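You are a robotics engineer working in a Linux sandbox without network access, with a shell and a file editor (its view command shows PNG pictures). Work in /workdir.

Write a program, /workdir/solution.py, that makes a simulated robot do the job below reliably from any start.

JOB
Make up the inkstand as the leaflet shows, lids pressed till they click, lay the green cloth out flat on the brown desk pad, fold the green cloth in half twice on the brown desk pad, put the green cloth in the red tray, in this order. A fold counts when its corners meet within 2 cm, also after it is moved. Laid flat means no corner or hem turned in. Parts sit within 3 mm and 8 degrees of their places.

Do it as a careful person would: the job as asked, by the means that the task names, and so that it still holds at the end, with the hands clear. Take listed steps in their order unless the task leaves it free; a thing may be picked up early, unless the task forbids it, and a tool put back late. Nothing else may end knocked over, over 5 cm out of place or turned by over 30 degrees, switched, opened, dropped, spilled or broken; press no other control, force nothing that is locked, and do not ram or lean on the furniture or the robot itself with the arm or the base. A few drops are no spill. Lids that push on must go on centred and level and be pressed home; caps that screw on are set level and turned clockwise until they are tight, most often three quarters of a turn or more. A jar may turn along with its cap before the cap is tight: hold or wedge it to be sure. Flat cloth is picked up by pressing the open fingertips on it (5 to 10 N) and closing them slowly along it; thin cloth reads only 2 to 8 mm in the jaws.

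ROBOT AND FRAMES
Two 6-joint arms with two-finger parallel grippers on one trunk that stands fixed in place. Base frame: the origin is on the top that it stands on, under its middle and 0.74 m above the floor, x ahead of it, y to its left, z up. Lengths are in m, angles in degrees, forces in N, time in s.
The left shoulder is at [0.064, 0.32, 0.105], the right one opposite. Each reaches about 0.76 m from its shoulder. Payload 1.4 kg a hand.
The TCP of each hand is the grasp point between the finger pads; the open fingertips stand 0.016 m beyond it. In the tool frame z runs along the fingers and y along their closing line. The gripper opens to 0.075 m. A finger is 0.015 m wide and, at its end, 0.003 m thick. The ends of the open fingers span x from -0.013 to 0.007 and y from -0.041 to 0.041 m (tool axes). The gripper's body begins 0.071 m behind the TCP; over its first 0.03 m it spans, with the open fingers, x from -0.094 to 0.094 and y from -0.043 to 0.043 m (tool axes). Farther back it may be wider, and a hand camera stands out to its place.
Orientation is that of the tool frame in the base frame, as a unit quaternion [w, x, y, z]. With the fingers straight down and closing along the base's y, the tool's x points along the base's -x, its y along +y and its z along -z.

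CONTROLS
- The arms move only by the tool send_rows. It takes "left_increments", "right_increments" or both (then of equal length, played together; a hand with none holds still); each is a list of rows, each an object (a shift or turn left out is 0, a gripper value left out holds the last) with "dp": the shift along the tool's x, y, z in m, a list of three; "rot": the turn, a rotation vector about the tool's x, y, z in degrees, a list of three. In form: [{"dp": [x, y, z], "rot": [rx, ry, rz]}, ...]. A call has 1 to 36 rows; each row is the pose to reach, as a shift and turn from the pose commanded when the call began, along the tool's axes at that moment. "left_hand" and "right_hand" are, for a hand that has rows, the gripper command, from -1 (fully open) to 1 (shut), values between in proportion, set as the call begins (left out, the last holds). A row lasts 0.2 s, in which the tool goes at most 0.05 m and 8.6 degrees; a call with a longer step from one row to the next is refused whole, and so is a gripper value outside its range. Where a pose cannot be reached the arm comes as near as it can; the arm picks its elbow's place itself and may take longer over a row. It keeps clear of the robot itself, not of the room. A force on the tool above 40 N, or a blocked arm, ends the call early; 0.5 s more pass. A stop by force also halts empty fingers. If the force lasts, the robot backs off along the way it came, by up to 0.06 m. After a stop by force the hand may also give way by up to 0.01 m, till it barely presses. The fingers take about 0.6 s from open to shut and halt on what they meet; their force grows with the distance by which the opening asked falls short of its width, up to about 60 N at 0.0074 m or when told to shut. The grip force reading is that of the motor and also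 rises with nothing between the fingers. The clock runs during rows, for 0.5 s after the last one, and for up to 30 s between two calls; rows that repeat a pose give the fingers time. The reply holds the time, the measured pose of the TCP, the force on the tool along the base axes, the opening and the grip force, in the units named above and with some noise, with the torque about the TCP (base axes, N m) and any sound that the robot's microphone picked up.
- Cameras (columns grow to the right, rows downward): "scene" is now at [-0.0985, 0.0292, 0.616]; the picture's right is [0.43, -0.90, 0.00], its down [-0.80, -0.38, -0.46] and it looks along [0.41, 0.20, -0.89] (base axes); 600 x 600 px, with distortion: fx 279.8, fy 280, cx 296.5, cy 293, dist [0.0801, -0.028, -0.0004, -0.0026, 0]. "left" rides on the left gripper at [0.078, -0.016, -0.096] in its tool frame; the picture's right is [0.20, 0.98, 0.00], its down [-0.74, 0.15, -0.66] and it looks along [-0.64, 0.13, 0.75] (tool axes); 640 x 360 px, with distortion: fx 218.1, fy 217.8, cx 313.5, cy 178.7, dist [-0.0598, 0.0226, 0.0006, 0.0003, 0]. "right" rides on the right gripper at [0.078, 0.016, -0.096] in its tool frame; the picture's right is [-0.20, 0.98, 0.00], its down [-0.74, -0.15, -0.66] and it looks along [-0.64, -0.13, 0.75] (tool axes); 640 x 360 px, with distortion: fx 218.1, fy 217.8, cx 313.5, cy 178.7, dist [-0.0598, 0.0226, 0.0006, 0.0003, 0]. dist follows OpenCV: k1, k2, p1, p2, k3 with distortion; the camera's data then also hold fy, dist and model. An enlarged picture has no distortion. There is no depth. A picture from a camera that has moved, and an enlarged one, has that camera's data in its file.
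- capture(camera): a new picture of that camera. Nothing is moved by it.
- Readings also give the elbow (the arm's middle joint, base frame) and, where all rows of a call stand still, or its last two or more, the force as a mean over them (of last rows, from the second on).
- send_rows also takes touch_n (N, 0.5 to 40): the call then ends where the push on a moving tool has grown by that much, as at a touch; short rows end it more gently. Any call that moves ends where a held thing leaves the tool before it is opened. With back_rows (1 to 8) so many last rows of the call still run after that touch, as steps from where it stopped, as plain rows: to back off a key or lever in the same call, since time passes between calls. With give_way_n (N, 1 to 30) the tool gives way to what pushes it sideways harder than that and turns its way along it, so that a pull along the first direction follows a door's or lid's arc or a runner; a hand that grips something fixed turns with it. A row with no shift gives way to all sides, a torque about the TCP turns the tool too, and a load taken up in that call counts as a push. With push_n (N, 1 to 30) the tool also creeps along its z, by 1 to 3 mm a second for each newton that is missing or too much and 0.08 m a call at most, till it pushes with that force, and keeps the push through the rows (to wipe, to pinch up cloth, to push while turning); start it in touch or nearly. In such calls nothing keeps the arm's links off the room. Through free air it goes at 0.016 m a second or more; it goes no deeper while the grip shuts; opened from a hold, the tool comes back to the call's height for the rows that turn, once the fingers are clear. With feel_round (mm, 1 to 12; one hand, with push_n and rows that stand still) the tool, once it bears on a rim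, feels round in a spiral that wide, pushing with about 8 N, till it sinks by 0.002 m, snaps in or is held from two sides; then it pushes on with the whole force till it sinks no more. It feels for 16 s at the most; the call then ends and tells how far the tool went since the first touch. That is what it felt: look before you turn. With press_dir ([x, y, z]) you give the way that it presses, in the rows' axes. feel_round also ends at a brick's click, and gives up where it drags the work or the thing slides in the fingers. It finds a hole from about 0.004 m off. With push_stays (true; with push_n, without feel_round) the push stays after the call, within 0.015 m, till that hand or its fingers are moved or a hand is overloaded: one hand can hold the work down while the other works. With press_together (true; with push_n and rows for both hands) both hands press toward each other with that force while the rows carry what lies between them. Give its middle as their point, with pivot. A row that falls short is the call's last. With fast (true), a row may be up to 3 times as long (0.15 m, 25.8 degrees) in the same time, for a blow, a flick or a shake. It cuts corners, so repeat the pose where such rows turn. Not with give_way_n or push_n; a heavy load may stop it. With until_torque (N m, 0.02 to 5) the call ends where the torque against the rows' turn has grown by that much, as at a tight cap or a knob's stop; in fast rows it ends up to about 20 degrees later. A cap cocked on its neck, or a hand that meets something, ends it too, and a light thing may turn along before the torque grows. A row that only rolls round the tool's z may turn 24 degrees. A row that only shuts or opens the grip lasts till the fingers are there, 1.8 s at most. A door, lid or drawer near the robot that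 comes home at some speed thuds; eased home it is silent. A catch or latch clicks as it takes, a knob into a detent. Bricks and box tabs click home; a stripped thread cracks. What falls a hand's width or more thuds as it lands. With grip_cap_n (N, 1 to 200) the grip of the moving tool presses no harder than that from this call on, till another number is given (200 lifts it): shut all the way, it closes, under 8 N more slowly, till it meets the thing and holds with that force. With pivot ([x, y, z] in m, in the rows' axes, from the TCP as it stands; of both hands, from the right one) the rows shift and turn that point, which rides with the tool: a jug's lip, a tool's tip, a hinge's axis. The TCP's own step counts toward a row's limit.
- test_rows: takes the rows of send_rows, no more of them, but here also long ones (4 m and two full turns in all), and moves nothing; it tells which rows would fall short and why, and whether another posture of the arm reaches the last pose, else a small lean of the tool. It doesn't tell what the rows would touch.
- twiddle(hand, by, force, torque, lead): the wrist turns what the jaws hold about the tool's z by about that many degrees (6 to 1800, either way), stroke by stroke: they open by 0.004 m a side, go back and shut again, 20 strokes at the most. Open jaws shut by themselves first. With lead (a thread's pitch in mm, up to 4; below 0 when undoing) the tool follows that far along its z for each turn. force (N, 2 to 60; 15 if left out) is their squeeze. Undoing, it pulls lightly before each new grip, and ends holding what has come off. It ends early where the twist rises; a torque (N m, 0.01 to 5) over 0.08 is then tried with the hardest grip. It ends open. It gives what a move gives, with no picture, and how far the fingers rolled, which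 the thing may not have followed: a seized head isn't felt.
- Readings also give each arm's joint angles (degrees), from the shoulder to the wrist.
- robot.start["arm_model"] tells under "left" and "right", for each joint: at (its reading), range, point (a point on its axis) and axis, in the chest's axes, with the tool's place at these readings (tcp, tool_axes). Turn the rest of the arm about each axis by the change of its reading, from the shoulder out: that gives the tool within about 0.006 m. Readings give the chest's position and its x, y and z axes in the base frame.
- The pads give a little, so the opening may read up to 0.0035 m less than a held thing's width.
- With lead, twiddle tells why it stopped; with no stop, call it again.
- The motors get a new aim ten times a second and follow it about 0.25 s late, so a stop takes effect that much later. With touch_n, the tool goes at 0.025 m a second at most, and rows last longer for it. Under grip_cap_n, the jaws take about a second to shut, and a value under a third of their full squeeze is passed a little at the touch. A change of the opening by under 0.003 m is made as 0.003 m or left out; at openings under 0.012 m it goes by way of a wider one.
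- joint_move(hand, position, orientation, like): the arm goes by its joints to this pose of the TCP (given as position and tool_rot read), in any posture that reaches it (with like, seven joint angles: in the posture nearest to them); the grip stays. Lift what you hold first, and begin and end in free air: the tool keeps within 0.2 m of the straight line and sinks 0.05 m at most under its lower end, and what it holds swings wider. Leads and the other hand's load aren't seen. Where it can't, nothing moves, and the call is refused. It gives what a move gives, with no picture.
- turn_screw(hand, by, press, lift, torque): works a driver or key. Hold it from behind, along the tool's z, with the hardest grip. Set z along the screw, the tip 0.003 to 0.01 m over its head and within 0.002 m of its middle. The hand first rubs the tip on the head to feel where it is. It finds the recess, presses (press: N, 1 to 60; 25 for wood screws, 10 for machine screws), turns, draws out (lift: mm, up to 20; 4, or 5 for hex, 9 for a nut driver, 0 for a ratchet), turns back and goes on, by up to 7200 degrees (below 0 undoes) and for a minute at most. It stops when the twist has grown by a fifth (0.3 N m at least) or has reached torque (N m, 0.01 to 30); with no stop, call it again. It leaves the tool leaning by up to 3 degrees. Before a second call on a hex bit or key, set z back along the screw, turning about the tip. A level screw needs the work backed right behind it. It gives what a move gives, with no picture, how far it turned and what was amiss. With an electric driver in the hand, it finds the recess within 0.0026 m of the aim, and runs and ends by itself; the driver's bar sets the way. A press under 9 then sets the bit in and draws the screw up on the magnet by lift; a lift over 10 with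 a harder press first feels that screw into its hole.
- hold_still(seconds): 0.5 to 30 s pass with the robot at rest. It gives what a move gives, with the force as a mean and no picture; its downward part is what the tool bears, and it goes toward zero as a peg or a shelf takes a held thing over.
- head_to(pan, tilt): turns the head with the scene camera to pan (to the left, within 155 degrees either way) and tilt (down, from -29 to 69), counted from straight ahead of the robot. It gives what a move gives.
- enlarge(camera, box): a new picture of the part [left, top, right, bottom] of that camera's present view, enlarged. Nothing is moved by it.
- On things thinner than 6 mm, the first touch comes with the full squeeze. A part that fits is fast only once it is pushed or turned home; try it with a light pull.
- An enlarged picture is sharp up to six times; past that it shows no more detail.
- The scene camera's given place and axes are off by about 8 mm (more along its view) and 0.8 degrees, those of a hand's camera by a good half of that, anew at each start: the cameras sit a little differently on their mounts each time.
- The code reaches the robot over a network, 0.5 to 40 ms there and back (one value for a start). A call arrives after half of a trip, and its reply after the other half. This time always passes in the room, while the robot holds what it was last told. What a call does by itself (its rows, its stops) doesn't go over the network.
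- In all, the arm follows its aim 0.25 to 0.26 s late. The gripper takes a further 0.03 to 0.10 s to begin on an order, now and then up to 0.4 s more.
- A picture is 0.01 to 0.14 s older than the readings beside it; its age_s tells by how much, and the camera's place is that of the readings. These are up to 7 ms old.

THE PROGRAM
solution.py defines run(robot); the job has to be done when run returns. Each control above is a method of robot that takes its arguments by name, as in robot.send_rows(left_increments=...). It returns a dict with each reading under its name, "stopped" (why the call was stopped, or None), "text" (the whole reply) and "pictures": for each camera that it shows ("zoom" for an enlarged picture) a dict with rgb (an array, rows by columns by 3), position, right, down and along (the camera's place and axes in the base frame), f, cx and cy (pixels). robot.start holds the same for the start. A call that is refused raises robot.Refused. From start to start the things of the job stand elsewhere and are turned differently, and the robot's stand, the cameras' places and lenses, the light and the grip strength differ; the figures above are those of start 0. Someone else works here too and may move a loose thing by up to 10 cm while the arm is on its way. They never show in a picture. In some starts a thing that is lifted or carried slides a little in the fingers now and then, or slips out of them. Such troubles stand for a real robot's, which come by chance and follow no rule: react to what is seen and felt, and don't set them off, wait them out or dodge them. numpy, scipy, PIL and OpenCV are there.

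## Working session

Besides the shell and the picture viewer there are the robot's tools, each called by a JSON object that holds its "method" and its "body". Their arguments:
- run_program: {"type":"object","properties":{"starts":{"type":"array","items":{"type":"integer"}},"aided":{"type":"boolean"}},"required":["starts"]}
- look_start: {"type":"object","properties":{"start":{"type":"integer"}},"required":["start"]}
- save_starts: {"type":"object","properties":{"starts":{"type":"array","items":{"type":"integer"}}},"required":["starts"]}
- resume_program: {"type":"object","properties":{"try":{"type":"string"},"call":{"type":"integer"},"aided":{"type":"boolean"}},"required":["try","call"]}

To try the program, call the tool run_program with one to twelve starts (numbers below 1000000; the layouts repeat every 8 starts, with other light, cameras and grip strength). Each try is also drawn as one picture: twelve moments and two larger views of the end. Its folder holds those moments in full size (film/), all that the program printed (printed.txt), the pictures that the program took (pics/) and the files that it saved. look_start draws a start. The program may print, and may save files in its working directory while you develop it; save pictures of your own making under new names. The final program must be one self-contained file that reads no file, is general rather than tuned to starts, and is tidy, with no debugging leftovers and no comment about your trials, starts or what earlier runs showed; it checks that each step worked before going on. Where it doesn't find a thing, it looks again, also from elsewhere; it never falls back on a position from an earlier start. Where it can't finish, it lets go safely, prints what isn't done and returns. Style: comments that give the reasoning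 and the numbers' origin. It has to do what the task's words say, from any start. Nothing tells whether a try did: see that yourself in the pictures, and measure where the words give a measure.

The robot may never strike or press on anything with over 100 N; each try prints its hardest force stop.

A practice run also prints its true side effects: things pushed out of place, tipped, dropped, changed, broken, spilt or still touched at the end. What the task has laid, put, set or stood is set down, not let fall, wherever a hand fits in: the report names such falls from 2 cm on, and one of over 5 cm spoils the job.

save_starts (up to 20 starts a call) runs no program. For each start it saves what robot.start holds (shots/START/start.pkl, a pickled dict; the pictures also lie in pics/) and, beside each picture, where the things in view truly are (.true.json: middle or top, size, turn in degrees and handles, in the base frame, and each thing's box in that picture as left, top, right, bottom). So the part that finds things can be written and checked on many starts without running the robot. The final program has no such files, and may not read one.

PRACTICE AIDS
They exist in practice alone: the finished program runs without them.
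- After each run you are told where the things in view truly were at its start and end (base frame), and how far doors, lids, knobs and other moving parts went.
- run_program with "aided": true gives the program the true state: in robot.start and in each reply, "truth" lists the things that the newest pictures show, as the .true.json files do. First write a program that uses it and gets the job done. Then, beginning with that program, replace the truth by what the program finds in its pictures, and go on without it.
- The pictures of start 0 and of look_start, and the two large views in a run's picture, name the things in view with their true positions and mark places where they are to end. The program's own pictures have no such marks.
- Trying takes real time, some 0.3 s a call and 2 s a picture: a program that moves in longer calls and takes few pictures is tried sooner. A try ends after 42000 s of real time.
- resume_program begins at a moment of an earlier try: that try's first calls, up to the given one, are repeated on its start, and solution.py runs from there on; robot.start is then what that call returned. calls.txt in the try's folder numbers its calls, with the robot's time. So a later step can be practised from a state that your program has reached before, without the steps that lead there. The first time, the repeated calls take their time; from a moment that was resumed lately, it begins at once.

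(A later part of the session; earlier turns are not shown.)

```bash
cd /workdir && wc -l src/*.py && cat src/p_fold.py
```

```text
   251 src/a_geo.py
   281 src/b_see.py
   375 src/c_rig.py
   202 src/d_cal.py
   112 src/dbg.py
     0 src/exp.py
   193 src/f_ink.py
   529 src/g_ink.py
   177 src/m_cloth.py
   283 src/n_cloth.py
   391 src/p_fold.py
  2794 total


# ------------------------------------------- spreading, folding and stowing

HALF = CLOTH_SIDE / 2


def inspect(rig):
    step_aside(rig)
    return PATCH(rig, 'p')


def lane(rig):
    """The y along which the spread cloth keeps clear of the things on either side of the pad."""
    return rig.model['pad'][1] - 0.015


def pad_front(rig):
    return rig.model['pad'][0] + PAD_SIDE / 2


def take_far_edge(rig, width, y, jut):
    """Slide the cloth until its far edge juts over the desk's, and scoop up both ends of that edge.

    Cloth follows a pull but not a push, so no end is moved back. An overhang droops and then cannot
    be measured, so the last pull starts from a place seen, and is nearly straight.
    Returns the distance of the hands, and how far the cloth reaches out beside the right and the left one.
    """
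    patch = inspect(rig)
    ends, pulls = patch.far_edge(width), 0
    if ends is None:
        raise Trouble('the cloth shows no straight edge')
    for first in (True, False, False, False, False):
        LOG('ends', ends.ravel())
        jutting = ends[:, 0] > rig.brink + (0.002 if pulls < 2 else -0.004)
        if jutting.all():
            break
        way = heading(ends[1] - ends[0])
        spots = ends + np.outer([1, -1], toward(way)) * 0.022 + 0.05 * toward(way + 90)
        if first and abs(way - 90) > 8:
            x = max(rig.brink - 0.025, ends[:, 0].max())
        else:
            x, pulls = rig.brink + (0.012 if pulls else jut), pulls + 1
        ends[jutting, 0] = x
        slide(rig, dict(zip(rig.arms, spots)), ends.mean(0), [x, y if first else ends[:, 1].mean()],
              90 - heading(ends[1] - ends[0]))
        patch = inspect(rig)
        ends = patch.far_corners()
    else:
        raise Trouble('the cloth does not slide')
    across = CLOTH_PLAN.xy[patch.mask & (np.abs(CLOTH_PLAN.xy[..., 0] - rig.brink + 0.008) < 0.003), 1]
    scoop(rig, {rig.right: across.min(), rig.left: across.max()})
    right, left = rig.right.spot, rig.left.spot
    return length(left - right), (right[1] - across.min(), across.max() - left[1])


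def lead_of_edge(rig, span):
    """How far the scooped edge reaches out beyond the fingers."""
    middle = (rig.left.spot + rig.right.spot) / 2
    rim = PATCH(rig, 'held', z=middle[2]).rim - middle[:2]
    return np.clip(np.mean([rim[np.abs(rim[:, 1] - k * (span / 2 - 0.02)) < 0.008, 0].max() for k in (1, -1)]), 0, 0.03)


def draw_in(rig, patch):
    """Pull cloth that hangs over the desk's edge back onto the pad; if it is spread, by its near side."""
    ends = patch.quadrangle()[[1, 0]]
    way = heading(ends[1] - ends[0])
    near = pad_front(rig) + 0.004 - CLOTH_SIDE
    if patch.area > 0.6 * CLOTH_SIDE ** 2 and ends[:, 0].max() > near + 0.008:
        spots = ends + np.outer([0.025, -0.04], toward(way)) + 0.06 * toward(way - 90)
        spots = dict(zip(rig.arms, [patch.within(spot, 0.015) for spot in spots]))
        return slide(rig, spots, ends.mean(0), [near, lane(rig)], 90 - way)
    spots = [patch.within([rig.brink - 0.16, patch.middle[1] + side], 0.015) for side in (-0.11, 0.11)]
    room_for_both = spots[1][1] - spots[0][1] > 0.13
    spots = dict(zip(rig.arms, spots)) if room_for_both else {rig.right: patch.within(np.mean(spots, 0), 0.015)}
    slide(rig, spots, patch.middle, [patch.middle[0] - 0.07, lane(rig) - 0.02], 0)


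def hanging_yaw(yaw):
    """The nearest yaw that both wrists can keep while the cloth hangs between them."""
    return np.clip(yaw, -30, 50)


def tauten(rig, place):
    """Lift the cloth and draw the hands apart until it pulls, or as far as a hem reaches; returns their distance.

    The pull is lost in the joints' friction, but the soft arms then trail by more than their usual 1.5 mm.
    """
    left, right = rig.left, rig.right
    least = np.clip(length(left.spot - right.spot) - 0.01, 0.085, 0.24)
    turned = wrap(heading(left.spot - right.spot) - 90)
    carry(rig, {arm: [[*arm.spot[:2], 0.12, arm.yaw],
                      [*(place + [0, -MIRROR[arm.side] * least / 2, 0]), hanging_yaw(arm.yaw - turned)]]
                for arm in rig.arms}); f0 = []
    for span in np.arange(least + 0.005, CLOTH_SIDE - 0.02, 0.01):
        carry_between(rig, [(*place, span, 0)])
        check_hold(rig.arms)
        lag = sum(MIRROR[arm.side] * (arm.read[0] - arm.aim[0])[1] for arm in rig.arms); f0.append(round(lag * 1000, 1))
        if lag > 0.004:
            break
    if not rig.rehearsing: LOG('   tauten %.3f -> %.3f' % (least, span), f0)
    return max(least, span - 0.012)


def stances_on_hem(rig, patch, tried, turn):
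    """Stances for the two hands on the ends of the likeliest hem, the farther one first.

    A hem that is turned from y by about this angle is preferred, and so is one that was not tried before.
    """
    stances, options = functools.lru_cache(None)(stances_on), []
    for doubt, i, j in patch.hems():
        if sum(option[0] < doubt for option in options) >= 12:
            break
        if patch.area > HEAP:  # what was held last lies near, and may be twisted
            doubt += np.interp(patch.rim[[i, j], 0], [rig.brink - 0.25, rig.brink - 0.19], [1, 0]).sum()
        for one, other, flipped in (((i, 1), (j, -1), 0), ((j, -1), (i, 1), 0.5)):
            turned = wrap(heading(patch.rim[one[0]] - patch.rim[other[0]]) - 90)
            if abs(turned) > 110:
                continue
            for left, right in itertools.product(stances(rig.left, patch, *one), stances(rig.right, patch, *other)):
                again = sum(max(length(left.spot - a), length(right.spot - b)) < 0.025 for a, b in tried)
                twist = max(abs(each.yaw - turned - hanging_yaw(each.yaw - turned)) for each in (left, right))
                options.append((doubt + flipped + 2 * again + (left.cost + right.cost) / 2 + (twist / 70) ** 2
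                                + ((abs(turned) - turn) / (40 if turn or patch.area < HEAP else 100)) ** 2
                                + (max(0, 1 - left.shut.apart(right.shut)) / 2) ** 2
                                + (max(0, 0.12 - length(left.ridge - right.ridge)) / 0.035) ** 2, left, right))
    for c, left, right in sorted(options, key=lambda option: option[0])[:12]:
        tried.append((left.spot, right.spot))
        both = (left, right) if left.spot[0] > right.spot[0] + 0.1 else (right, left)
        LOG('option', left.spot.round(3), right.spot.round(3), '%.1f %.1f %.1f = %.1f' % (left.cost, right.cost, left.shut.apart(right.shut), c))
        if rig.can_do(lambda: pull_open(rig, *both)):
            return both
    raise Trouble('the hands cannot get at the cloth')


def make_room(rig, first, second):
    """Lean the hand that has pinched away from where the other will, and draw it back no more than it must."""
    nearest = min(second.open, second.shut, key=first.shut.apart)
    for back in np.arange(0, 0.1, 0.015):
        move = at(back * unit(first.ridge - second.ridge), back / 3)
        with contextlib.suppress(Trouble):
            wish = (first.arm.spot + move, down(first.yaw, first.pitch))
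            if length(compromise({first.arm: wish}, beside=nearest)[0]) < 45:
                break
    else:
        raise Trouble('the hands are in each other\'s way')
    shift(rig, {first.arm: move}, beside=nearest)


def pull_open(rig, first, second):
    """Pinch both ends of a hem, hang the cloth over the desk's edge and drag it in, which smooths its far half."""
    pinch(first)
    make_room(rig, first, second)
    pinch(second)
    y = lane(rig) - 0.015
    span = tauten(rig, np.array([rig.brink - 0.06, y, 0.32]))
    way = [(0.035, 0.28), (0.04, 0.12), (-0.04, 0.04), (-0.20, 0.04), (-0.24, 0.08), (-0.285, 0.02)]
    carry_between(rig, [(rig.brink + x, y, z, span, 0) for x, z in way])
    let_go(rig, rig.arms)


def iron(rig, y, span):
    """Lift the scooped cloth, let its free hem down beyond the desk's edge, and begin to drag it in.

    The face that lay up then rubs on the desk, which opens what was turned over onto it.
    """
    way = [(0, 0.05), (-0.03, 0.20), (0.012, 0.31), (0.04, 0.295), (0.03, 0.25)]
    carry_between(rig, [(rig.brink + x, y, z, span, 0) for x, z in way])
    carry_between(rig, [(pad_front(rig) - 0.068, y, 0.25, span, 0)], step=0.015)


def hang_out(rig, width):
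    """Lift the cloth by its far corners until the near ones fall open, and lay it down outward.

    The hem must trail as it lands, or it tucks under; so the cloth is laid too far out, to be drawn in next.
    """
    y, near, far = lane(rig), FOOT['left'][0] + 0.14, rig.brink + 0.05  # no nearer can the left hand be held that high
    span, _ = take_far_edge(rig, width, y, 0.016)
    iron(rig, y, span)
    carry_between(rig, [(near + 0.03, y, 0.26, span, 0), (near, y, 0.325, span, 0)], step=0.015)
    rig.robot.hold_still(seconds=1.5); SEE(rig, 'hang', HB - [0.15, 0, 0])
    way = [(near, 0.295), (near + 0.08, 0.262), (far - 0.025, 0.045), (far, 0.008)]
    carry_between(rig, [(x, y, z, span, 0) for x, z in way], step=0.015)
    check_hold(rig.arms)
    slip_out(rig, rig.arms)


def is_oblong(patch, along_x, along_y, slack):
    """Whether the outline, as far as it is in view, has four straight sides of these lengths and sharp corners."""
    q = patch.quadrangle()
    seen = patch.in_plain_view(q)
    off = (length(q - np.roll(q, -1, 0)) - [along_y, along_x] * 2) * np.where(seen & np.roll(seen, -1), 1, 0.6)
    blunt = patch.bluntness()[seen].max()
    ragged = patch.off_sides(q).min(0)[patch.in_plain_view(patch.rim)].max()
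    LOG('oblong off', (off * 1000).round(), 'blunt', (patch.bluntness() * 1000).round(), 'ragged %.0f' % (ragged * 1000), 'skew %.1f' % wrap(heading(q[0] + q[3] - q[1] - q[2]) - heading(q[2] + q[3] - q[0] - q[1]) - 90), q.mean(0))
    return max(np.ptp(off) / 1.7, abs(off.mean()), blunt, ragged) < slack


def layers_meet(patch):
    """Whether the layers lie neatly at the near right corner: no edge or hump shows more than 12 mm inside."""
    near = length(CLOTH_PLAN.xy - patch.near_corners()[0]) < 0.06
    LOG('layers', (patch.creased & near & (patch.depth > 0.012)).sum(), 'pleat', (patch.creased & (patch.depth > 0.02)).sum())
    return (patch.creased & near & (patch.depth > 0.012)).sum() < 120  # cells; an edge is three wide


def is_pleated(patch):
    """Whether a crease runs right across. It would open as the cloth is carried, and push one corner out."""
    return (patch.creased & (patch.depth > 0.02)).sum() > 500


def spread_out(rig):
    """Work on the cloth, whatever its state, until it lies flat on the pad.

    There the left shoulder hides one corner, so that one is judged before the cloth is drawn in.
    """
    tried, hung, blunt, unstroked = [], 0, np.inf, []
    for slack in np.r_[[0.01] * 16, np.linspace(0.01, 0.018, 34)]:  # wavy hems stray by up to 8 mm
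        earlier, blunt = blunt, np.inf
        try:
            patch = inspect(rig); MARK(rig, 'spread%d' % _calls[0])
            width, corner, ears = 0, np.inf, []
            if patch.area > 0.6 * CLOTH_SIDE ** 2:
                edge, q, short = patch.far_edge(CLOTH_SIDE, 0.08), patch.quadrangle(), patch.bluntness()
                width, corner = 0 if edge is None else length(edge[1] - edge[0]), min(earlier, short[0])
                ears = [k for k in unstroked if slack < short[k] < 0.03 and patch.in_plain_view(q)[k]
                        and q[k, 0] < rig.brink - 0.01 and length(q[k] - q[k ^ 1]) > CLOTH_SIDE - 0.02]
            flat = corner < slack and is_oblong(patch, CLOTH_SIDE, CLOTH_SIDE, slack); LOG('corner %.3f width %.3f' % (corner, width))
            if flat and patch.far_corners()[:, 0].mean() < pad_front(rig) + 0.015:
                return
            if patch.middle[1] < rig.model['pad'][1] - PAD_SIDE / 2 + 0.03:
                fetch_back(rig, patch)
            elif ears:
                unstroked.remove(ears[0])
                stroke_corner(rig, q[ears[0]], heading(patch.middle - q[ears[0]]), short[ears[0]])
                blunt = corner
            elif flat or (patch.rim[:, 0] > rig.brink - 0.003).sum() * STRIDE > (0.06 if width else 0.02):
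                draw_in(rig, patch)
                blunt = corner
            elif width and hung < (2 if width > CLOTH_SIDE - 0.008 else 1):
                hung, unstroked = hung + 1, [0, 1, 2, 3]
                hang_out(rig, width)
            elif patch.area < HEAP and patch.middle[0] < rig.brink - 0.2:  # too near for the left hand
                slide(rig, {rig.right: patch.middle}, patch.middle, [rig.brink - 0.14, lane(rig) - 0.02], 0)
            else:
                # A strip that is turned in along one side stays so until the cloth is hung by a side.
                turned, hung, unstroked = 90 if hung and width < CLOTH_SIDE - 0.008 else 0, 0, [2, 3]
                both = stances_on_hem(rig, patch, tried, turned); SHOWP(patch, 'q', [s.spot for s in both])
                pull_open(rig, *both)
        except MISHAPS as trouble:
            LOG('TROUBLE', trouble, WHERE(trouble))
            put_down(rig)
    raise Trouble('the cloth does not come to lie flat')


def fetch_back(rig, patch):
    """Lift the cloth from where it lies beside the pad, as in the tray, and lower it onto the pad."""
    outer = patch.within(patch.middle, 0.6 * patch.depth.max())
    pinch(min((Stance(rig.right, outer - GATHER / 2 * toward(way), way, pitch, 0, 0)
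               for way in (0, 90) for pitch in range(-16, 50, 8)), key=lambda each: each.cost))
    shift(rig, {rig.right: 0.27 * UP}, 0.025)
    put_down(rig)


def fold_once(rig):
    """Fold the flat cloth in half.

    Hung over the desk's edge and dragged in, its free half comes to lie smooth; the held edge is then
    brought out again to where the free one is seen, so the fingers let go just as they took hold.
    """
    y = lane(rig)
    span, beside = take_far_edge(rig, CLOTH_SIDE, y, 0.016)
    lead = lead_of_edge(rig, span); LOG('lead', lead, span, beside)
    iron(rig, y, span)
    carry_between(rig, [(pad_front(rig) - back, y, z, span, 0) for back, z in [(0.145, 0.16), (0.125, 0.055)]], step=0.015)
    check_hold(rig.arms)
    ends = PATCH(rig, 'half').far_edge(CLOTH_SIDE - 0.015)
    LOG('half', None if ends is None else ends.ravel())
    if ends is None:
        raise Trouble('the lower half does not lie smooth')
    turned = heading(ends[1] - ends[0]) - 90
    ends[0] = ends[1] - max(length(ends[1] - ends[0]), CLOTH_SIDE - 0.004) * toward(turned + 90)  # a finger may hide this end
    aside = (beside[0] - beside[1]) / 2
    carry_between(rig, [(*placed([-0.045 - lead, aside, 0.026], [*ends.mean(0), turned]), span + 0.003, turned)], step=0.01)
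    ends = PATCH(rig, 'again').onto_far_edge(ends); LOG('again', ends.ravel())  # the lower half creeps along with the upper
    turned = heading(ends[1] - ends[0]) - 90
    way = [(0, 0.026), (0.007, 0.008)]  # the held edge recedes by 4 mm as it falls, and the lower creeps on by 3
    carry_between(rig, [(*placed([x - lead, aside, z], [*ends.mean(0), turned]), span + 0.003, turned)
                        for x, z in way], step=0.01)
    rig.look(); CLOTH('down')
    slip_out(rig, rig.arms)
    patch = inspect(rig)
    if not is_oblong(patch, HALF, CLOTH_SIDE, 0.015):
        raise Trouble('the corners of the first fold do not meet')
    return patch


def turn_round(rig, patch, reach, angle, goal):
    """Give the folded cloth a quarter turn, the hands pressing on two spots that lie at reach from its middle."""
    q = patch.quadrangle()
    middle, turned = q.mean(0), heading(q[0] + q[3] - q[1] - q[2]) - 90
    spots = placed(at(np.outer([-1, 1], reach), 0), [*middle, turned])[:, :2]
    slide(rig, dict(zip(rig.arms, spots)), middle, goal, angle - turned)


def fold_again(rig):
    """Fold the doubled cloth, whose open side is on the right, by turning its far half over onto the near one.

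    Its layers would shift if it hung free, so the near half stays down; it is only dragged out to where
    the left hand can reach it.
    """
    if not layers_meet(inspect(rig)):
        raise Trouble('the corners of the first fold do not meet')
    y = lane(rig) - 0.075
    span, beside = take_far_edge(rig, HALF, y, 0.02)
    lead = lead_of_edge(rig, span); LOG('lead', lead, span, beside)
    span += 0.005  # a slack edge curls, which stiffens the cloth behind it into a pleat
    carry_between(rig, [(rig.brink + 0.01, y, 0.05, span, 0, 0), (rig.brink + 0.04, y, 0.11, span, 0, 0.35)], step=0.012)
    x, y = Patch(rig).near_corners().mean(0); CLOTH('dragged')
    arch = [(0.19, 0.105, 0.48), (0.14, 0.09, 0.6), (0.085, 0.055, 0.8)]  # on this way the fold only ever rolls inward
    carry_between(rig, [(x + out, y, z, span, 0, flip) for out, z, flip in arch], step=0.012)
    check_hold(rig.arms)
    ends = PATCH(rig, 'half').near_corners(); LOG('near', ends.ravel())
    turned = heading(ends[1] - ends[0]) - 90 - 3  # the left hand leans, so its end lands 7 mm farther on
    goal = placed([lead + 0.002, beside[0] + span / 2 - 0.004, 0], [*ends[0], turned])[:2]
    arch = [(0.025, 0.025, 0.95), (0, 0.009, 1)]
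    carry_between(rig, [(*(goal + out * toward(turned)), z, span, turned, flip) for out, z, flip in arch], step=0.012)
    rig.look(); CLOTH('down')
    slip_out(rig, rig.arms)
    patch = inspect(rig); SPREAD('fold2')
    if not (layers_meet(patch) and is_oblong(patch, HALF, HALF, 0.014)) or is_pleated(patch):
        raise Trouble('the corners of the second fold do not meet')
    return patch


def stow(rig):
    """Carry the folded cloth to the tray by an open side, so that its corners stay clamped together."""
    y = lane(rig) - 0.05
    span, _ = take_far_edge(rig, HALF, y, 0.024)
    carry_between(rig, [(rig.brink - 0.04, y, 0.19, span, 0)])
    tray = find_tray(rig)
    for _ in range(3):  # the tray may have been moved meanwhile
        carry_between(rig, [(*placed([-0.085, 0, 0.19], tray), span, tray[2])])
        before, tray = tray, find_tray(rig); SAVE('tray', rig.look().rgb)
        if length(tray[:2] - before[:2]) < 0.02:
            break
    way = [(-0.085, 0.155), (-0.025, 0.12), (0.055, 0.035), (0.08, 0.016)]
    carry_between(rig, [(*placed([x, 0, z], before), span, before[2]) for x, z in way], step=0.015)
    check_hold(rig.arms)
    slip_out(rig, rig.arms)
    step_aside(rig)
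    patch = PATCH(rig, 'end', z=0.012); SPREAD('end')
    inside = np.abs((patch.rim - before[:2]) @ rot('z', before[2])[:2, :2]).max() < 0.125
    if not (is_oblong(patch, HALF, HALF, 0.025) and inside):
        raise Trouble('the cloth does not lie folded in the tray')


# ---------------------------------------------------------------- the job

def do_job(rig, steps):
    """Do the steps in their order, and keep in steps those that are still to do."""
    calibrate(rig); LOG('pad', rig.model['pad']); MARK(rig, 'cal')
    Inkstand(rig).make_up()
    cloth_steps = steps[1:]
    rig.brink = find_brink(rig); LOG('pad', rig.model['pad'], rig.brink); MARK(rig, 'ink')
    for tries_left in range(7, -1, -1):
        try:
            steps[:] = cloth_steps
            find_tray(rig)
            spread_out(rig); MARK(rig, 'flat%d' % tries_left)
            steps.pop(0)
            turn_round(rig, fold_once(rig), [0, 0.11], -90, [rig.brink - 0.19, lane(rig) - 0.03]); MARK(rig, 'turned%d' % tries_left)
            turn_round(rig, fold_again(rig), [0.044, 0.044], 90, [rig.brink - 0.13, lane(rig) - 0.04]); MARK(rig, 'square%d' % tries_left)
            steps.pop(0)
            stow(rig)
            steps.pop(0)
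            return
        except MISHAPS as trouble:
            LOG('TROUBLE', trouble, WHERE(trouble))
            if not tries_left:
                raise
            put_down(rig)


def main(robot):
    rig = Rig(Spy(robot))
    steps = ['make up the inkstand', 'lay the cloth out flat', 'fold the cloth twice', 'put the cloth in the tray']
    try:
        do_job(rig, steps)
    except MISHAPS as trouble:
        print('Not done: %s (%s).' % (', '.join(steps), trouble))
        put_down(rig) if rig.brink else withdraw(rig, rig.arms)
```

```bash
cd /workdir && cat src/g_ink.py
```

```text
# ----------------------------------------------------- inkstand: assembly

# Places (x, y, yaw) from which the hand looks over the desk, as high as it gets with its fingers down.
LOOKOUTS = [(0.33, 0.54, 0), (0.25, 0.55, 0), (0.10, 0.55, 0), (0.30, 0.56, 90), (0.28, 0.44, 90),
            (0.15, 0.68, 10), (0.12, 0.50, 90), (0.33, 0.42, -30), (0.25, 0.65, 45)]
LOOKOUT_HEIGHT = 0.17
PITCH_RANGE = (-33, 45)  # beyond these pitches the gripper's body is lower than its fingertips


def leaflet_parts():
    """The parts in the leaflet's order. With the rail behind, it has blue on the left and red on the right."""
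    wells = [Part('inkwell', 'red', 0.048), Part('inkwell', 'blue', -0.048)]
    sockets = [Part('socket', 'steel', 0.098), Part('socket', 'steel', -0.098)]
    lids = [Part('lid', 'gold', well.slot, well) for well in wells]
    pens = [Part('pen', colour, socket.slot, socket) for colour, socket in zip(('red', 'blue'), sockets)]
    return wells + lids + sockets + [Part('shaker', 'copper', 0.0)] + pens


def gripping(spot, yaw, pitch, rise=0.0):
    """The hand's pose on a part, with the lower corners of its fingers at the height of this spot."""
    R = down(yaw, pitch)
    low = min((R @ [x, 0, TIP])[2] for x in (HEEL, TOE))
    return at(spot - R @ [-0.001, 0, 0.008], spot[2] - low + rise), R


class Inkstand:
    """Makes up the inkstand with the left arm, the only one that reaches it."""

    def __init__(self, rig):
        self.rig, self.arm, self.parts = rig, rig.left, leaflet_parts()
        self.base = self.carried = None

    def note(self, part, where):
        part.where = where
        self.rig.obstacles.pop(part, None)
        if where is not None:
            self.rig.obstacles[part] = part.balls(where)

    def note_base(self, where):
        self.base = where
        for part in self.parts:
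            if part.seated:
                self.note(part, self.seat(part, part.home))

    def seat(self, part, z):
        return np.r_[placed([part.slot, 0, 0], self.base)[:2], self.base[2], z, 0, 0]

    def over_base(self, spot, margin):
        offset = at(spot[:2] - self.base[:2], 0) @ rot('z', self.base[2])
        return (np.abs(offset[:2]) < np.divide(BASE_SIZE, 2) + margin).all()

    def bulk(self):
        """Points around the carried part, in the tool's axes."""
        part = self.carried
        return np.r_[at(part.body, 0), part.body, [[0, 0, part.height]]] @ self.held[1].T + self.held[0]

    def behind_hand(self, view):
        hidden = self.arm.fingers_in(view)
        if self.carried:
            hidden = np.maximum(hidden, grown(silhouette(self.arm.from_tool(view), self.bulk()), 4))
        return hidden

    def behind_seated(self, view, base):
        hidden = self.behind_hand(view)
        for part in self.parts:
            if part.seated and base is not None:
                cover = placed(placed(part.body, (part.slot, 0, 0, part.home)), base)
                hidden = np.maximum(hidden, grown(silhouette(view, np.r_[cover, at(cover, BASE_TOP)]), 4))
        return hidden

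    def fit_base(self, view, where, sd):
        hidden = self.behind_seated(view, where)
        return EdgeFit(view, lambda x: view.project(placed(BASE_OUTLINE, x)), np.r_[where[:3], 0, 0, 0],
                       np.diag(np.square([sd, sd, sd * 400, 0.0007, 0.25, 0.25])), PALE_WOOD, hidden, 0.25)

    def sight_base(self, view):
        where = locate(view, BASE_OUTLINE, BASE_TOP, PALE_WOOD, 0.25, WORK, np.arange(0, 360, 2.0))[0]
        fit = max((self.fit_base(view, where + [0, 0, flip], 0.002) for flip in (0, 180)), key=lambda fit: fit.count)
        DEBUG_FIT('base', fit)
        if fit.count > 80 and fit.share > 0.75:
            self.note_base(fit.x)

    def sight_parts(self, view, name):
        """Note where the loose parts of this name stand; returns those that the picture shows."""
        loose, seen = [part for part in self.parts if part.name == name and not part.seated], []
        for fit in loose[0].sightings(view, self.behind_seated(view, self.base)):
            if loose and not (self.base is not None and self.over_base(fit.x, 0.008)):
                part = min(loose, key=lambda part: 0.015 if part.where is None else length(part.where[:2] - fit.x[:2]))
                self.note(part, fit.x)
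                part.stood = fit.x
                loose.remove(part)
                seen.append(part)
        return seen

    def survey(self, wanted=()):
        """Look around until the base and the wanted parts are found standing; returns the views."""
        views = []
        for lookout in LOOKOUTS:
            missing = sorted({part.name for part in wanted if part.where is None})
            if not missing and self.base is not None:
                break
            self.arm.go(*self.arm.raised((at(lookout, 0.0), down(lookout[2])), LOOKOUT_HEIGHT),
                        opening=None if self.carried else FULL_OPENING)
            views.append(self.arm.look())
            if self.base is None:
                self.sight_base(views[-1])
            for name in missing:
                self.sight_parts(views[-1], name)
            if len(wanted) == 1: SAVE('survey', views[-1].rgb); LOG('survey', lookout, TRUE(wanted[0]))
        if self.base is None:
            raise Trouble('the base is not to be found')
        return views

    def comfort(self, part, spot, yaw, pitch):
        """The room that the open hand has on a part and just above, less a little for twisting and leaning."""
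        arm, obstacles = self.arm, self.rig.obstacles
        touched = {key: obstacles.pop(key) for key in (part, part.host) if key in obstacles}
        ease = min(arm.ease(gripping(spot, yaw, pitch, rise), None, part.width + 0.016) for rise in (0, 0.025, 0.05))
        obstacles.update(touched)
        return min(ease, 1.5) - (wrap(yaw - arm.outward(spot)) / 200) ** 2 - (pitch / 35) ** 2

    def best_yaw(self, part, spot, pitch):
        return max(self.arm.outward(spot) + np.arange(-130, 131, 10), key=lambda yaw: self.comfort(part, spot, yaw, pitch))

    def plan(self, part):
        """The hand's pitch and its yaws at the tray and at the base that leave the most room at both."""
        spots, options = [part.grasp_at(where) for where in (part.where, self.seat(part, part.home))], []
        for pitch in range(-15, 36, 5):
            if part.kind == 'inkwell':
                twist = wrap(self.base[2] - part.where[2], 90)
                pairs = [(yaw, yaw + twist) for yaw in part.where[2] + np.arange(0, 360, 90)]
            else:
                pairs = [[self.best_yaw(part, spot, pitch) for spot in spots]]
            options += [(min(self.comfort(part, *each, pitch) for each in zip(spots, yaws)), pitch, *yaws) for yaws in pairs]
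        LOG('plan', part.name, np.round(max(options), 2))
        if max(options)[0] < -0.5:
            raise Trouble('the hand cannot get at the %s' % part.name)
        return max(options)[1:]

    def shut_on(self, part, where, pose):
        """Grip a part that is at this place, with the hand in this pose."""
        arm = self.arm
        arm.grip(0.0, 6, grip_cap_n=58)
        self.note(part, None)
        LOG('picked', part.name, arm.width, ERR(part, where))
        if not -0.0045 < arm.width - part.width < 0.002:  # the pads give by up to 3.5 mm
            raise Trouble('the fingers have missed the %s' % part.name)
        # The fingers have set it parallel to their faces; its frame is taken with its x along them.
        (p, R), (foot, axes), yaw = arm.pose, pose_of(where), angles_of(pose[1])[0]
        self.origin = (foot, rot('z', yaw) @ rot('y', heading([axes[2, 2], axes[:2, 2] @ toward(yaw)])))
        self.carried, self.held = part, (R.T @ (foot - p) * [1, 0, 1], R.T @ self.origin[1])
        arm.load = carried(part.balls(), self.held)

    def seize(self, part, where, yaw, spot=None):
        """Come down on a part and grip it."""
        arm, pose = self.arm, gripping(part.grasp_at(where) if spot is None else spot, yaw, self.pitch)
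        above = arm.line(pose[0] + 0.03 * UP, pose[1], 0.015)
        arm.follow(above + arm.line(*pose, 0.005, above[-1]))
        self.shut_on(part, where, pose)

    def grasp(self, part, where, yaw, spot=None):
        self.seize(part, where, yaw, spot)
        self.rise()

    def rise(self):
        self.rig.travel({self.arm: [self.arm.raised(self.arm.goal, rise) for rise in (0.04, 0.072)]}, 0.015)

    def loosen(self, part):
        arm = self.arm
        self.carried, arm.load = None, arm.load[:0]
        for _ in range(3):
            with contextlib.suppress(Trouble):  # a stop by force halts the fingers as well
                return arm.follow([(arm.goal[0] + UP * 0.002, arm.goal[1])] * 4, part.width + 0.012, rest=0)

    def release(self, part):
        self.loosen(part)
        self.rise()

    def pick(self, part):
        """Fetch a loose part. It may have been moved meanwhile, so it is sighted again from just above."""
        arm = self.arm
        for swing in (0, 0, 35, -35, 0):  # from one side, another part may hide it
            views = self.survey([part])
            if part.stood is None:
                raise Trouble('the %s is not to be found' % part.name)
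            if part.where is None or (part.upset and part.beneath):
                self.recover(part, views)
                if self.carried:
                    return
            before, (self.pitch, yaw, self.yaw) = part.where, self.plan(part)
            above, aside = (arm.raised(gripping(part.grasp_at(before), yaw + by, self.pitch), 0.072) for by in (0, swing))
            arm.go(*(aside if arm.ease(aside) > 0.3 else above), opening=part.width + 0.016)
            view = arm.look()
            if part not in self.sight_parts(view, part.name):
                SAVE('unseen', view.rgb); LOG('unseen', TRUE(part))
                self.note(part, None)
            elif length(part.where[:2] - before[:2]) < 0.008:
                if swing:
                    arm.go(*above)
                return self.grasp(part, part.where, yaw + wrap(part.where[2] - before[2], 90))
        raise Trouble('the %s is not where it was seen' % part.name)

    def hover(self, part, where):
        """Bring the hand over a part in any pose; returns the yaw and the spot at which it has most room to grip."""
        arm, (foot, axes) = self.arm, pose_of(where)
        if abs(axes[2, 2]) > 0.7:
            spots, yaws = [foot + (part.grasp - part.height * (axes[2, 2] < 0)) * UP], range(0, 360, 20)
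        else:
            dip = min(0.009, part.width / 2) * UP  # so far the fingers reach below its axis
            spots = foot - dip + np.outer(np.arange(0.25 * part.height + 0.004, 0.75 * part.height, 0.01), axes[:, 2])
            yaws = heading(axes[:, 2]) + np.array([0, 180])
        if spots[0][2] < BASE_TOP - 0.008:
            self.rig.obstacles['base'] = carried(BASE_BALLS, pose_of(self.base)) - [0, 0, 0.02, 0]
        options = [(self.comfort(part, *each), *each) for each in itertools.product(spots, yaws, range(-20, 31, 10))]
        room, spot, yaw, self.pitch = max(options, key=lambda option: option[0])
        self.rig.obstacles.pop('base', None); LOG('hover', room, spot, yaw, self.pitch)
        if room < -0.5:
            raise Trouble('the hand cannot get at the %s' % part.name)
        arm.go(*arm.raised(gripping(spot, yaw, self.pitch), 0.072), opening=part.width + 0.016)
        return yaw, spot

    def close_view(self, points, border):
        p, R = self.arm.pose
        return self.arm.look((points - p) @ R, border)

    def recover(self, part, views):
        """Take up a part that has fallen, whichever way it has come to rest; a pen is stood in its hole again."""
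        arm, where = self.arm, part.where
        if where is None:
            where = part.find_fallen([(view, np.maximum(self.behind_seated(view, self.base),
                                                        silhouette(view, placed(RAIL, self.base)))) for view in views])
        if part.beneath:  # from afar, a short round part looks much the same in all poses
            self.hover(part, where)
            middle = placed([0, 0, part.height / 2], where)
            view = self.close_view(middle + 0.03 * AROUND, 0)
            floor = BASE_TOP if self.over_base(middle, 0) else TRAY_FLOOR / 2
            where = part.examine(view, self.behind_seated(view, self.base), at(middle, floor))
        if length(where[4:]) > 45:
            clearing = self.find_clearing()
            self.grasp(part, where, *self.hover(part, where))
            where = self.stand_up(part, clearing, length(where[4:]) > 135)
        self.note(part, where)
        if part.kind != 'pen':
            self.pitch, yaw, self.yaw = self.plan(part)
            arm.go(*arm.raised(gripping(part.grasp_at(where), yaw, self.pitch), 0.072), opening=part.width + 0.022)
            self.grasp(part, where, yaw)

    def find_clearing(self):
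        """A spot at the front of the pad where the hand can lean far to either side."""
        heap = Patch(self.rig)
        cells = CLOTH_PLAN.xy[heap.depth > 0.02][::150]
        self.rig.obstacles['heap'] = np.c_[at(cells, 0.02), np.full(len(cells), 0.025)]
        spots = placed([[0.165, y, 0] for y in (-0.02, -0.06, 0.02, -0.10)], self.rig.model['pad'])
        return max(spots, key=lambda spot: min(length(heap.middle - spot[:2]), 0.15))

    def stand_up(self, part, clearing, on_head):
        """Put the carried part on its foot again; returns its place.

        It is laid on the clearing, where the fingers shift round it to one end of their range of pitch. Leaning to
        the other end, they turn it by a quarter but for 12 degrees, which it makes up by itself when it is set down.
        """
        arm, r = self.arm, part.width / 2
        yaw, sense, lack = arm.outward(clearing) + 85, -1 if self.held[1][0, 2] > 0 else 1, 0
        first, last = PITCH_RANGE[::sense]
        # Its tilt, the heights of its foot and of the fingers, and how far they stay back, clear of the desk after the turn.
        stages = [(180, part.height, part.grasp, 0.003), (90, r, max(0.0, r - 0.01), max(0.016, 0.7 * part.height - r / 2))]
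        for tilt, height, low, back in stages[0 if on_head else 1:]:
            where = np.r_[clearing[:2] - sense * back * toward(yaw), yaw, height, tilt * sense * toward(yaw + 90)]
            foot, axes = pose_of(where)
            self.lower(foot + r / 5 * UP, axes @ rot('y', lack))
            self.loosen(part)
            pose, lack = gripping(at(clearing, low), yaw, first), 90 * sense + first - last
            arm.move(*pose, 0.005, free=False); HAND(arm, 'regrip')
            self.shut_on(part, where, pose)
            self.rise()
        if part.kind == 'pen':
            return self.stand_in_hole(part, first + 90 * sense)
        self.lower(at(clearing, r / 5), rot('z', yaw) @ rot('y', lack))
        where = np.r_[self.foot()[:2], yaw, 0, 0, 0]
        self.release(part); SAVE('stood', arm.look().rgb); LOG('stood', TRUE(part), ERR(part, where))
        return where

    def stand_in_hole(self, pen, pitch):
        """Stand a pen in the hole that it came from, whose mouth is 30 mm above the desk."""
        arm, hole = self.arm, placed([0, 0, 0.014], pen.stood)
        self.measure_held(pen, arm.look(self.bulk(), 8))
        self.yaw = self.best_yaw(pen, at(hole, 0.087), pitch)
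        arm.go(*arm.raised(self.bearing(pen, at(hole, 0)), 0.075))
        self.steer(pen, at([hole] * 3, [0.048, 0.042, 0.037]))
        press(arm, 4)
        arm.look(); LOG('in hole', self.foot(), hole, TRUE(pen))
        if self.foot()[2] > 0.02:
            self.feel_for_hole(pen, 6)
        if self.foot()[2] > 0.02:
            raise Trouble('the %s does not find its hole' % pen.name)
        self.release(pen)
        return pen.stood

    def holding(self, foot, axes):
        """The hand's pose that gives the carried part this pose."""
        R = axes @ self.held[1].T
        return foot - R @ self.held[0], R

    def bearing(self, part, foot):
        """The hand's pose that holds the part upright with its foot at this point."""
        yaw = self.base[2] + 90 * round((self.yaw - self.base[2]) / 90) if part.kind == 'inkwell' else self.yaw
        return self.holding(foot, rot('z', yaw))

    def lower(self, foot, axes):
        """Set the carried part down in this pose. An upright pen may meet the top of its block."""
        arm, pose = self.arm, self.holding(foot, axes)
        early = 0.035 if self.carried.kind == 'pen' and axes[2, 2] > 0.9 else 0.004
        arm.go(*arm.raised(pose, 0.07))
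        arm.move(pose[0] + early * UP, pose[1], 0.012)
        press(arm, 4)

    def foot(self):
        p, R = self.arm.pose
        return p + R @ self.held[0]

    def measure_held(self, part, view):
        """See how the part sits in the fingers. If it is not as it was gripped, it has slid along them."""
        local, hidden = self.arm.from_tool(view), self.arm.fingers_in(view, 0.001)
        fit, slid = (part.fit(local, hidden, np.zeros(6), sd, self.held) for sd in
                     ([0.0015, 0.0005, 0.5, 0.0015, 0.2, 0.3], [0.003, 0.0005, 0.5, 0.006, 0.2, 3.0]))
        LOG('held', (fit.x * [1000, 1000, 1, 1000, 1, 1]).round(1), '%.2f %.2f' % (fit.share, slid.share), fit.count, slid.count, ERR(part, np.r_[self.foot()[:2], 0, self.foot()[2]]))
        if slid.count > 1.3 * fit.count and slid.share > 0.6:
            fit = slid
            DEBUG_FIT('slid', fit); LOG('SLID', (fit.x * [1000, 1000, 1, 1000, 1, 1]).round(1))
        if fit.share > 0.5:
            shift, twist = pose_of(fit.x)
            self.held = (self.held[0] + self.held[1] @ shift, self.held[1] @ twist)
        else: DEBUG_FIT('badheld', fit)

    def come_over(self, part):
        """Carry the part to above its seat, making sure that the base is still there."""
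        arm = self.arm
        for _ in range(3):
            self.survey()
            arm.go(*arm.raised(self.bearing(part, at(self.seat(part, 0), 0)), 0.08))
            fit = self.fit_base(arm.look(), self.base, 0.002)
            if fit.count >= 20 and fit.share > 0.7:
                return self.note_base(fit.x)
            DEBUG_FIT('nobase', fit)
            self.base = None
        raise Trouble('the base is not where it was seen')

    def fit_host(self, part, view, hidden):
        return part.host.fit(view, hidden, self.seat(part, HOLE_FLOOR), [0.001, 0.001, 0.7, 0.0005, 0.2, 0.2])

    def take_aim(self, part):
        """Measure the held part and its seat in one picture, so that the arm's errors drop out."""
        (p, R), seat = self.arm.pose, self.seat(part, part.entry)
        view = self.close_view(np.r_[self.bulk() @ R.T + p, placed(rectangle(0, 0, 0, 0.05, 0.05), seat)], 4)
        self.measure_held(part, view)
        if part.host:
            fit = self.fit_host(part, view, self.behind_hand(view))
            entry = placed([0, 0, part.entry - HOLE_FLOOR], fit.x)
        else:
            fit = self.fit_base(view, self.base, 0.001)
            entry = placed([part.slot, 0, part.entry], fit.x)
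        if fit.share < 0.6: DEBUG_FIT('badseat', fit)
        return (entry if fit.share > 0.6 else pose_of(seat)[0]), view.p

    def steer(self, part, points):
        """Lead the part's foot through points, making up for what the joints' friction holds back."""
        extra = np.zeros(3)
        for point in points:
            self.arm.move(*self.bearing(part, point + extra), 0.004, free=False)
            extra[:2] += 0.8 * (point - self.foot())[:2]

    def feel_for_hole(self, part, millimetres):
        arm = self.arm
        try:
            push(arm, [arm.goal] * 7, 8, feel_round=millimetres)
        except Trouble:  # it also stops on finding the hole
            if arm.width < part.width / 2:
                raise
        press(arm, 8, 7)

    def insert(self, part):
        """Put the carried part into its seat; it counts as in when it has sunk by half of the way."""
        arm, early = self.arm, 0.0
        for _ in range(3):
            arm.move(*self.bearing(part, at(self.seat(part, 0), part.entry + 0.02)), 0.015)
            entry, eye = self.take_aim(part)
            # One picture leaves open how far off things are. Meeting the rim too early or late tells it.
            aim = entry + early * (eye - entry) / (eye - entry)[2]
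            self.steer(part, [aim + rise * UP for rise in (0.010, 0.005, 0.002)])
            press(arm, 8, 7)
            rim, enough = self.foot()[2], aim[2] - (part.entry - part.home) / 2
            LOG('  push', ((self.foot() - aim) * 1000).round(1))
            if rim > enough:
                arm.look(); LOG('  RIM', TRUE(part, True), 'yaw %.0f' % self.yaw)
                self.feel_for_hole(part, 4)
                LOG('  feel', ((self.foot() - aim) * 1000).round(1))
                enough = rim - (part.entry - part.home) / 2
            if self.foot()[2] < enough:
                return
            early = np.clip(rim - entry[2], -0.003, 0.008)
        raise Trouble('the %s does not go in' % part.name)

    def bear_down(self):
        """Press ever harder until a click is heard, and ease off again."""
        for force in (16, 23, 30, 30, 4):
            if force < 10 or not self.rig.clicked:
                with contextlib.suppress(Trouble):  # with the joints' friction, 30 N may read as the limit of 40
                    push(self.arm, [self.arm.goal] * 5, force)
                LOG('  bear', force, self.rig.clicked, self.arm.force)

    def click(self, part):
        """Press a lid home: first as it is held, and should the fingers slide, with their tips on its top."""
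        arm, top = self.arm, self.foot() + part.height * UP
        self.bear_down()
        self.release(part)
        if not self.rig.clicked:
            R = arm.lean(top, self.yaw)[1]
            arm.move(top + 0.01 * UP - R @ [(TOE + HEEL) / 2, 0, TIP], R, 0.012, opening=0.0)
            press(arm, 8)
            self.bear_down(); LOG('  top', self.rig.clicked, ((arm.tips - top) * 1000).round(1))
            self.rise()

    def straighten(self, pen):
        """A pen stands upright in its socket or leans on the rim by 3 to 5 degrees, its middle up to 4 mm aside."""
        for _ in range(3):
            seat = self.seat(pen, pen.home)
            view = self.close_view(placed(lathe((12, -6), (10, 122)), seat), 6)
            socket = self.fit_host(pen, view, grown(silhouette(view, placed(pen.body, seat)), 6).astype(np.float32))
            foot = placed([0, 0, pen.home - HOLE_FLOOR], socket.x)
            hidden = np.maximum(self.behind_hand(view), silhouette(view, placed(pen.host.body, socket.x)))
            fit = pen.fit(view, hidden, np.zeros(6), [0.0002, 0.0002, 1, 0.0002, 2.5, 2.5], (foot, np.eye(3)))
            LOG('LEAN', pen.colour, '%.1f share %.2f %.2f' % (length(fit.x[4:]), socket.share, fit.share), (np.degrees(pose_of(fit.x)[1][:, 2] @ rot('z', self.yaw)))[:2].round(1), TRUE(pen, True))
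            if length(fit.x[4:]) < 1.7 or min(socket.share, fit.share) < 0.45:
                return
            with contextlib.suppress(Trouble):
                self.seize(pen, fit.x + np.r_[foot[:2], 0, foot[2], 0, 0], self.yaw)
                self.steer(pen, [foot + 0.002 * UP, foot + 0.001 * UP, foot])
            self.release(pen)

    def sits(self, part, where):
        """Whether the part is seen standing here: then half of its outline or more is found, else under 0.3."""
        view = self.arm.look()
        fit = part.fit(view, self.arm.fingers_in(view), where, [0.0012, 0.0012, 1, 0.003, 1.5, 1.5])
        if fit.share < 0.5: DEBUG_FIT('after', fit)
        LOG('placed', part.name, 'share %.2f z %.4f' % (fit.share, fit.x[3]), fit.x[4:].round(), TRUE(part, True))
        return fit.share > 0.38

    def dropped_in(self, part):
        """Whether the part has slipped out of the fingers over its seat, and into it."""
        if self.arm.width > part.width / 2 or self.base is None or length((self.foot() - self.seat(part, 0)[:3])[:2]) > 0.03:
            return False
        self.release(part)
        return self.sits(part, self.seat(part, part.home))

    def place(self, part):
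        """Seat the carried part. A lid that has not clicked, or a part that stands askew, is taken up again."""
        for _ in range(3):
            try:
                self.come_over(part)
                self.rig.clicked = False
                self.insert(part)
            except Trouble:
                if not self.dropped_in(part):
                    raise
                self.grasp(part, self.seat(part, part.home), self.yaw)
                continue
            where = np.r_[self.foot()[:2], self.base[2], part.home, 0, 0]
            if part.kind == 'lid':
                self.click(part)
                part.seated = self.rig.clicked
            else:
                self.release(part)
                if part.kind == 'pen':
                    self.straighten(part)
                part.seated = self.sits(part, where)
            if part.seated:
                return self.note_base(self.base)
            self.grasp(part, where, self.yaw)
        raise Trouble('the %s does not sit right' % part.name)

    def back_off(self, part):
        """After a mishap, stand a part that is still held where it came from, and take the hand up."""
        arm = self.arm
        if self.carried and arm.width > part.width / 2:
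            if self.foot()[2] < 0.07:
                self.rise()
            self.lower(*self.origin)
        if arm.tips[2] < 0.09:
            self.release(part)
        self.carried, arm.load = None, arm.load[:0]

    def study_base(self):
        """Refine the arm's model where it matters most, from views (along, z, yaw, pitch) of the base's holes."""
        arm, model = self.arm, self.rig.model
        views = [(0.0, 0.09, -60, 0), (0.02, 0.08, 0, 0), (-0.01, 0.10, 50, 0), (0.08, 0.09, 0, 12)]
        for name in ('base', 'base again', 'base once more'):
            self.survey()
            model.add(name, self.base[:3], [0.005, 0.005, 1.5])
            poses = [(placed([along, 0, z], self.base), down(arm.outward(self.base) + yaw, pitch))
                     for along, z, yaw, pitch in views]
            if learn_from(arm, poses, name, BASE_OUTLINE, PALE_WOOD, 0.25, 0.8) >= 3:
                return self.note_base(np.r_[model[name], 0, 0, 0])
            self.base = None  # it has been moved meanwhile
        self.survey()

    def make_up(self):
        self.survey(self.parts)
        del self.rig.obstacles['parts tray']  # each part is now known by itself
        self.study_base()
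        for part in self.parts:
            for _ in range(6):
                try:
                    self.pick(part)
                    self.place(part)
                    break
                except MISHAPS as trouble:
                    SAVE('trouble', self.arm.look().rgb); MARK(self.rig, 'ink%d' % _calls[0], ink=([(p.where, p.seated) for p in self.parts], self.base))
                    LOG('TROUBLE', trouble, WHERE(trouble), self.arm.width, self.arm.tips, TRUE(part))
                    part.upset = True
                    with contextlib.suppress(Trouble):
                        self.back_off(part)
            else:
                raise Trouble('the %s is not in its place' % part.name)
        self.rig.obstacles.pop('heap', None)
        self.rig.obstacles['parts tray'] = beside_pad(self.rig, 0.04)
        self.rig.obstacles['base'] = carried(BASE_BALLS, pose_of(self.base))
        step_aside(self.rig)
```

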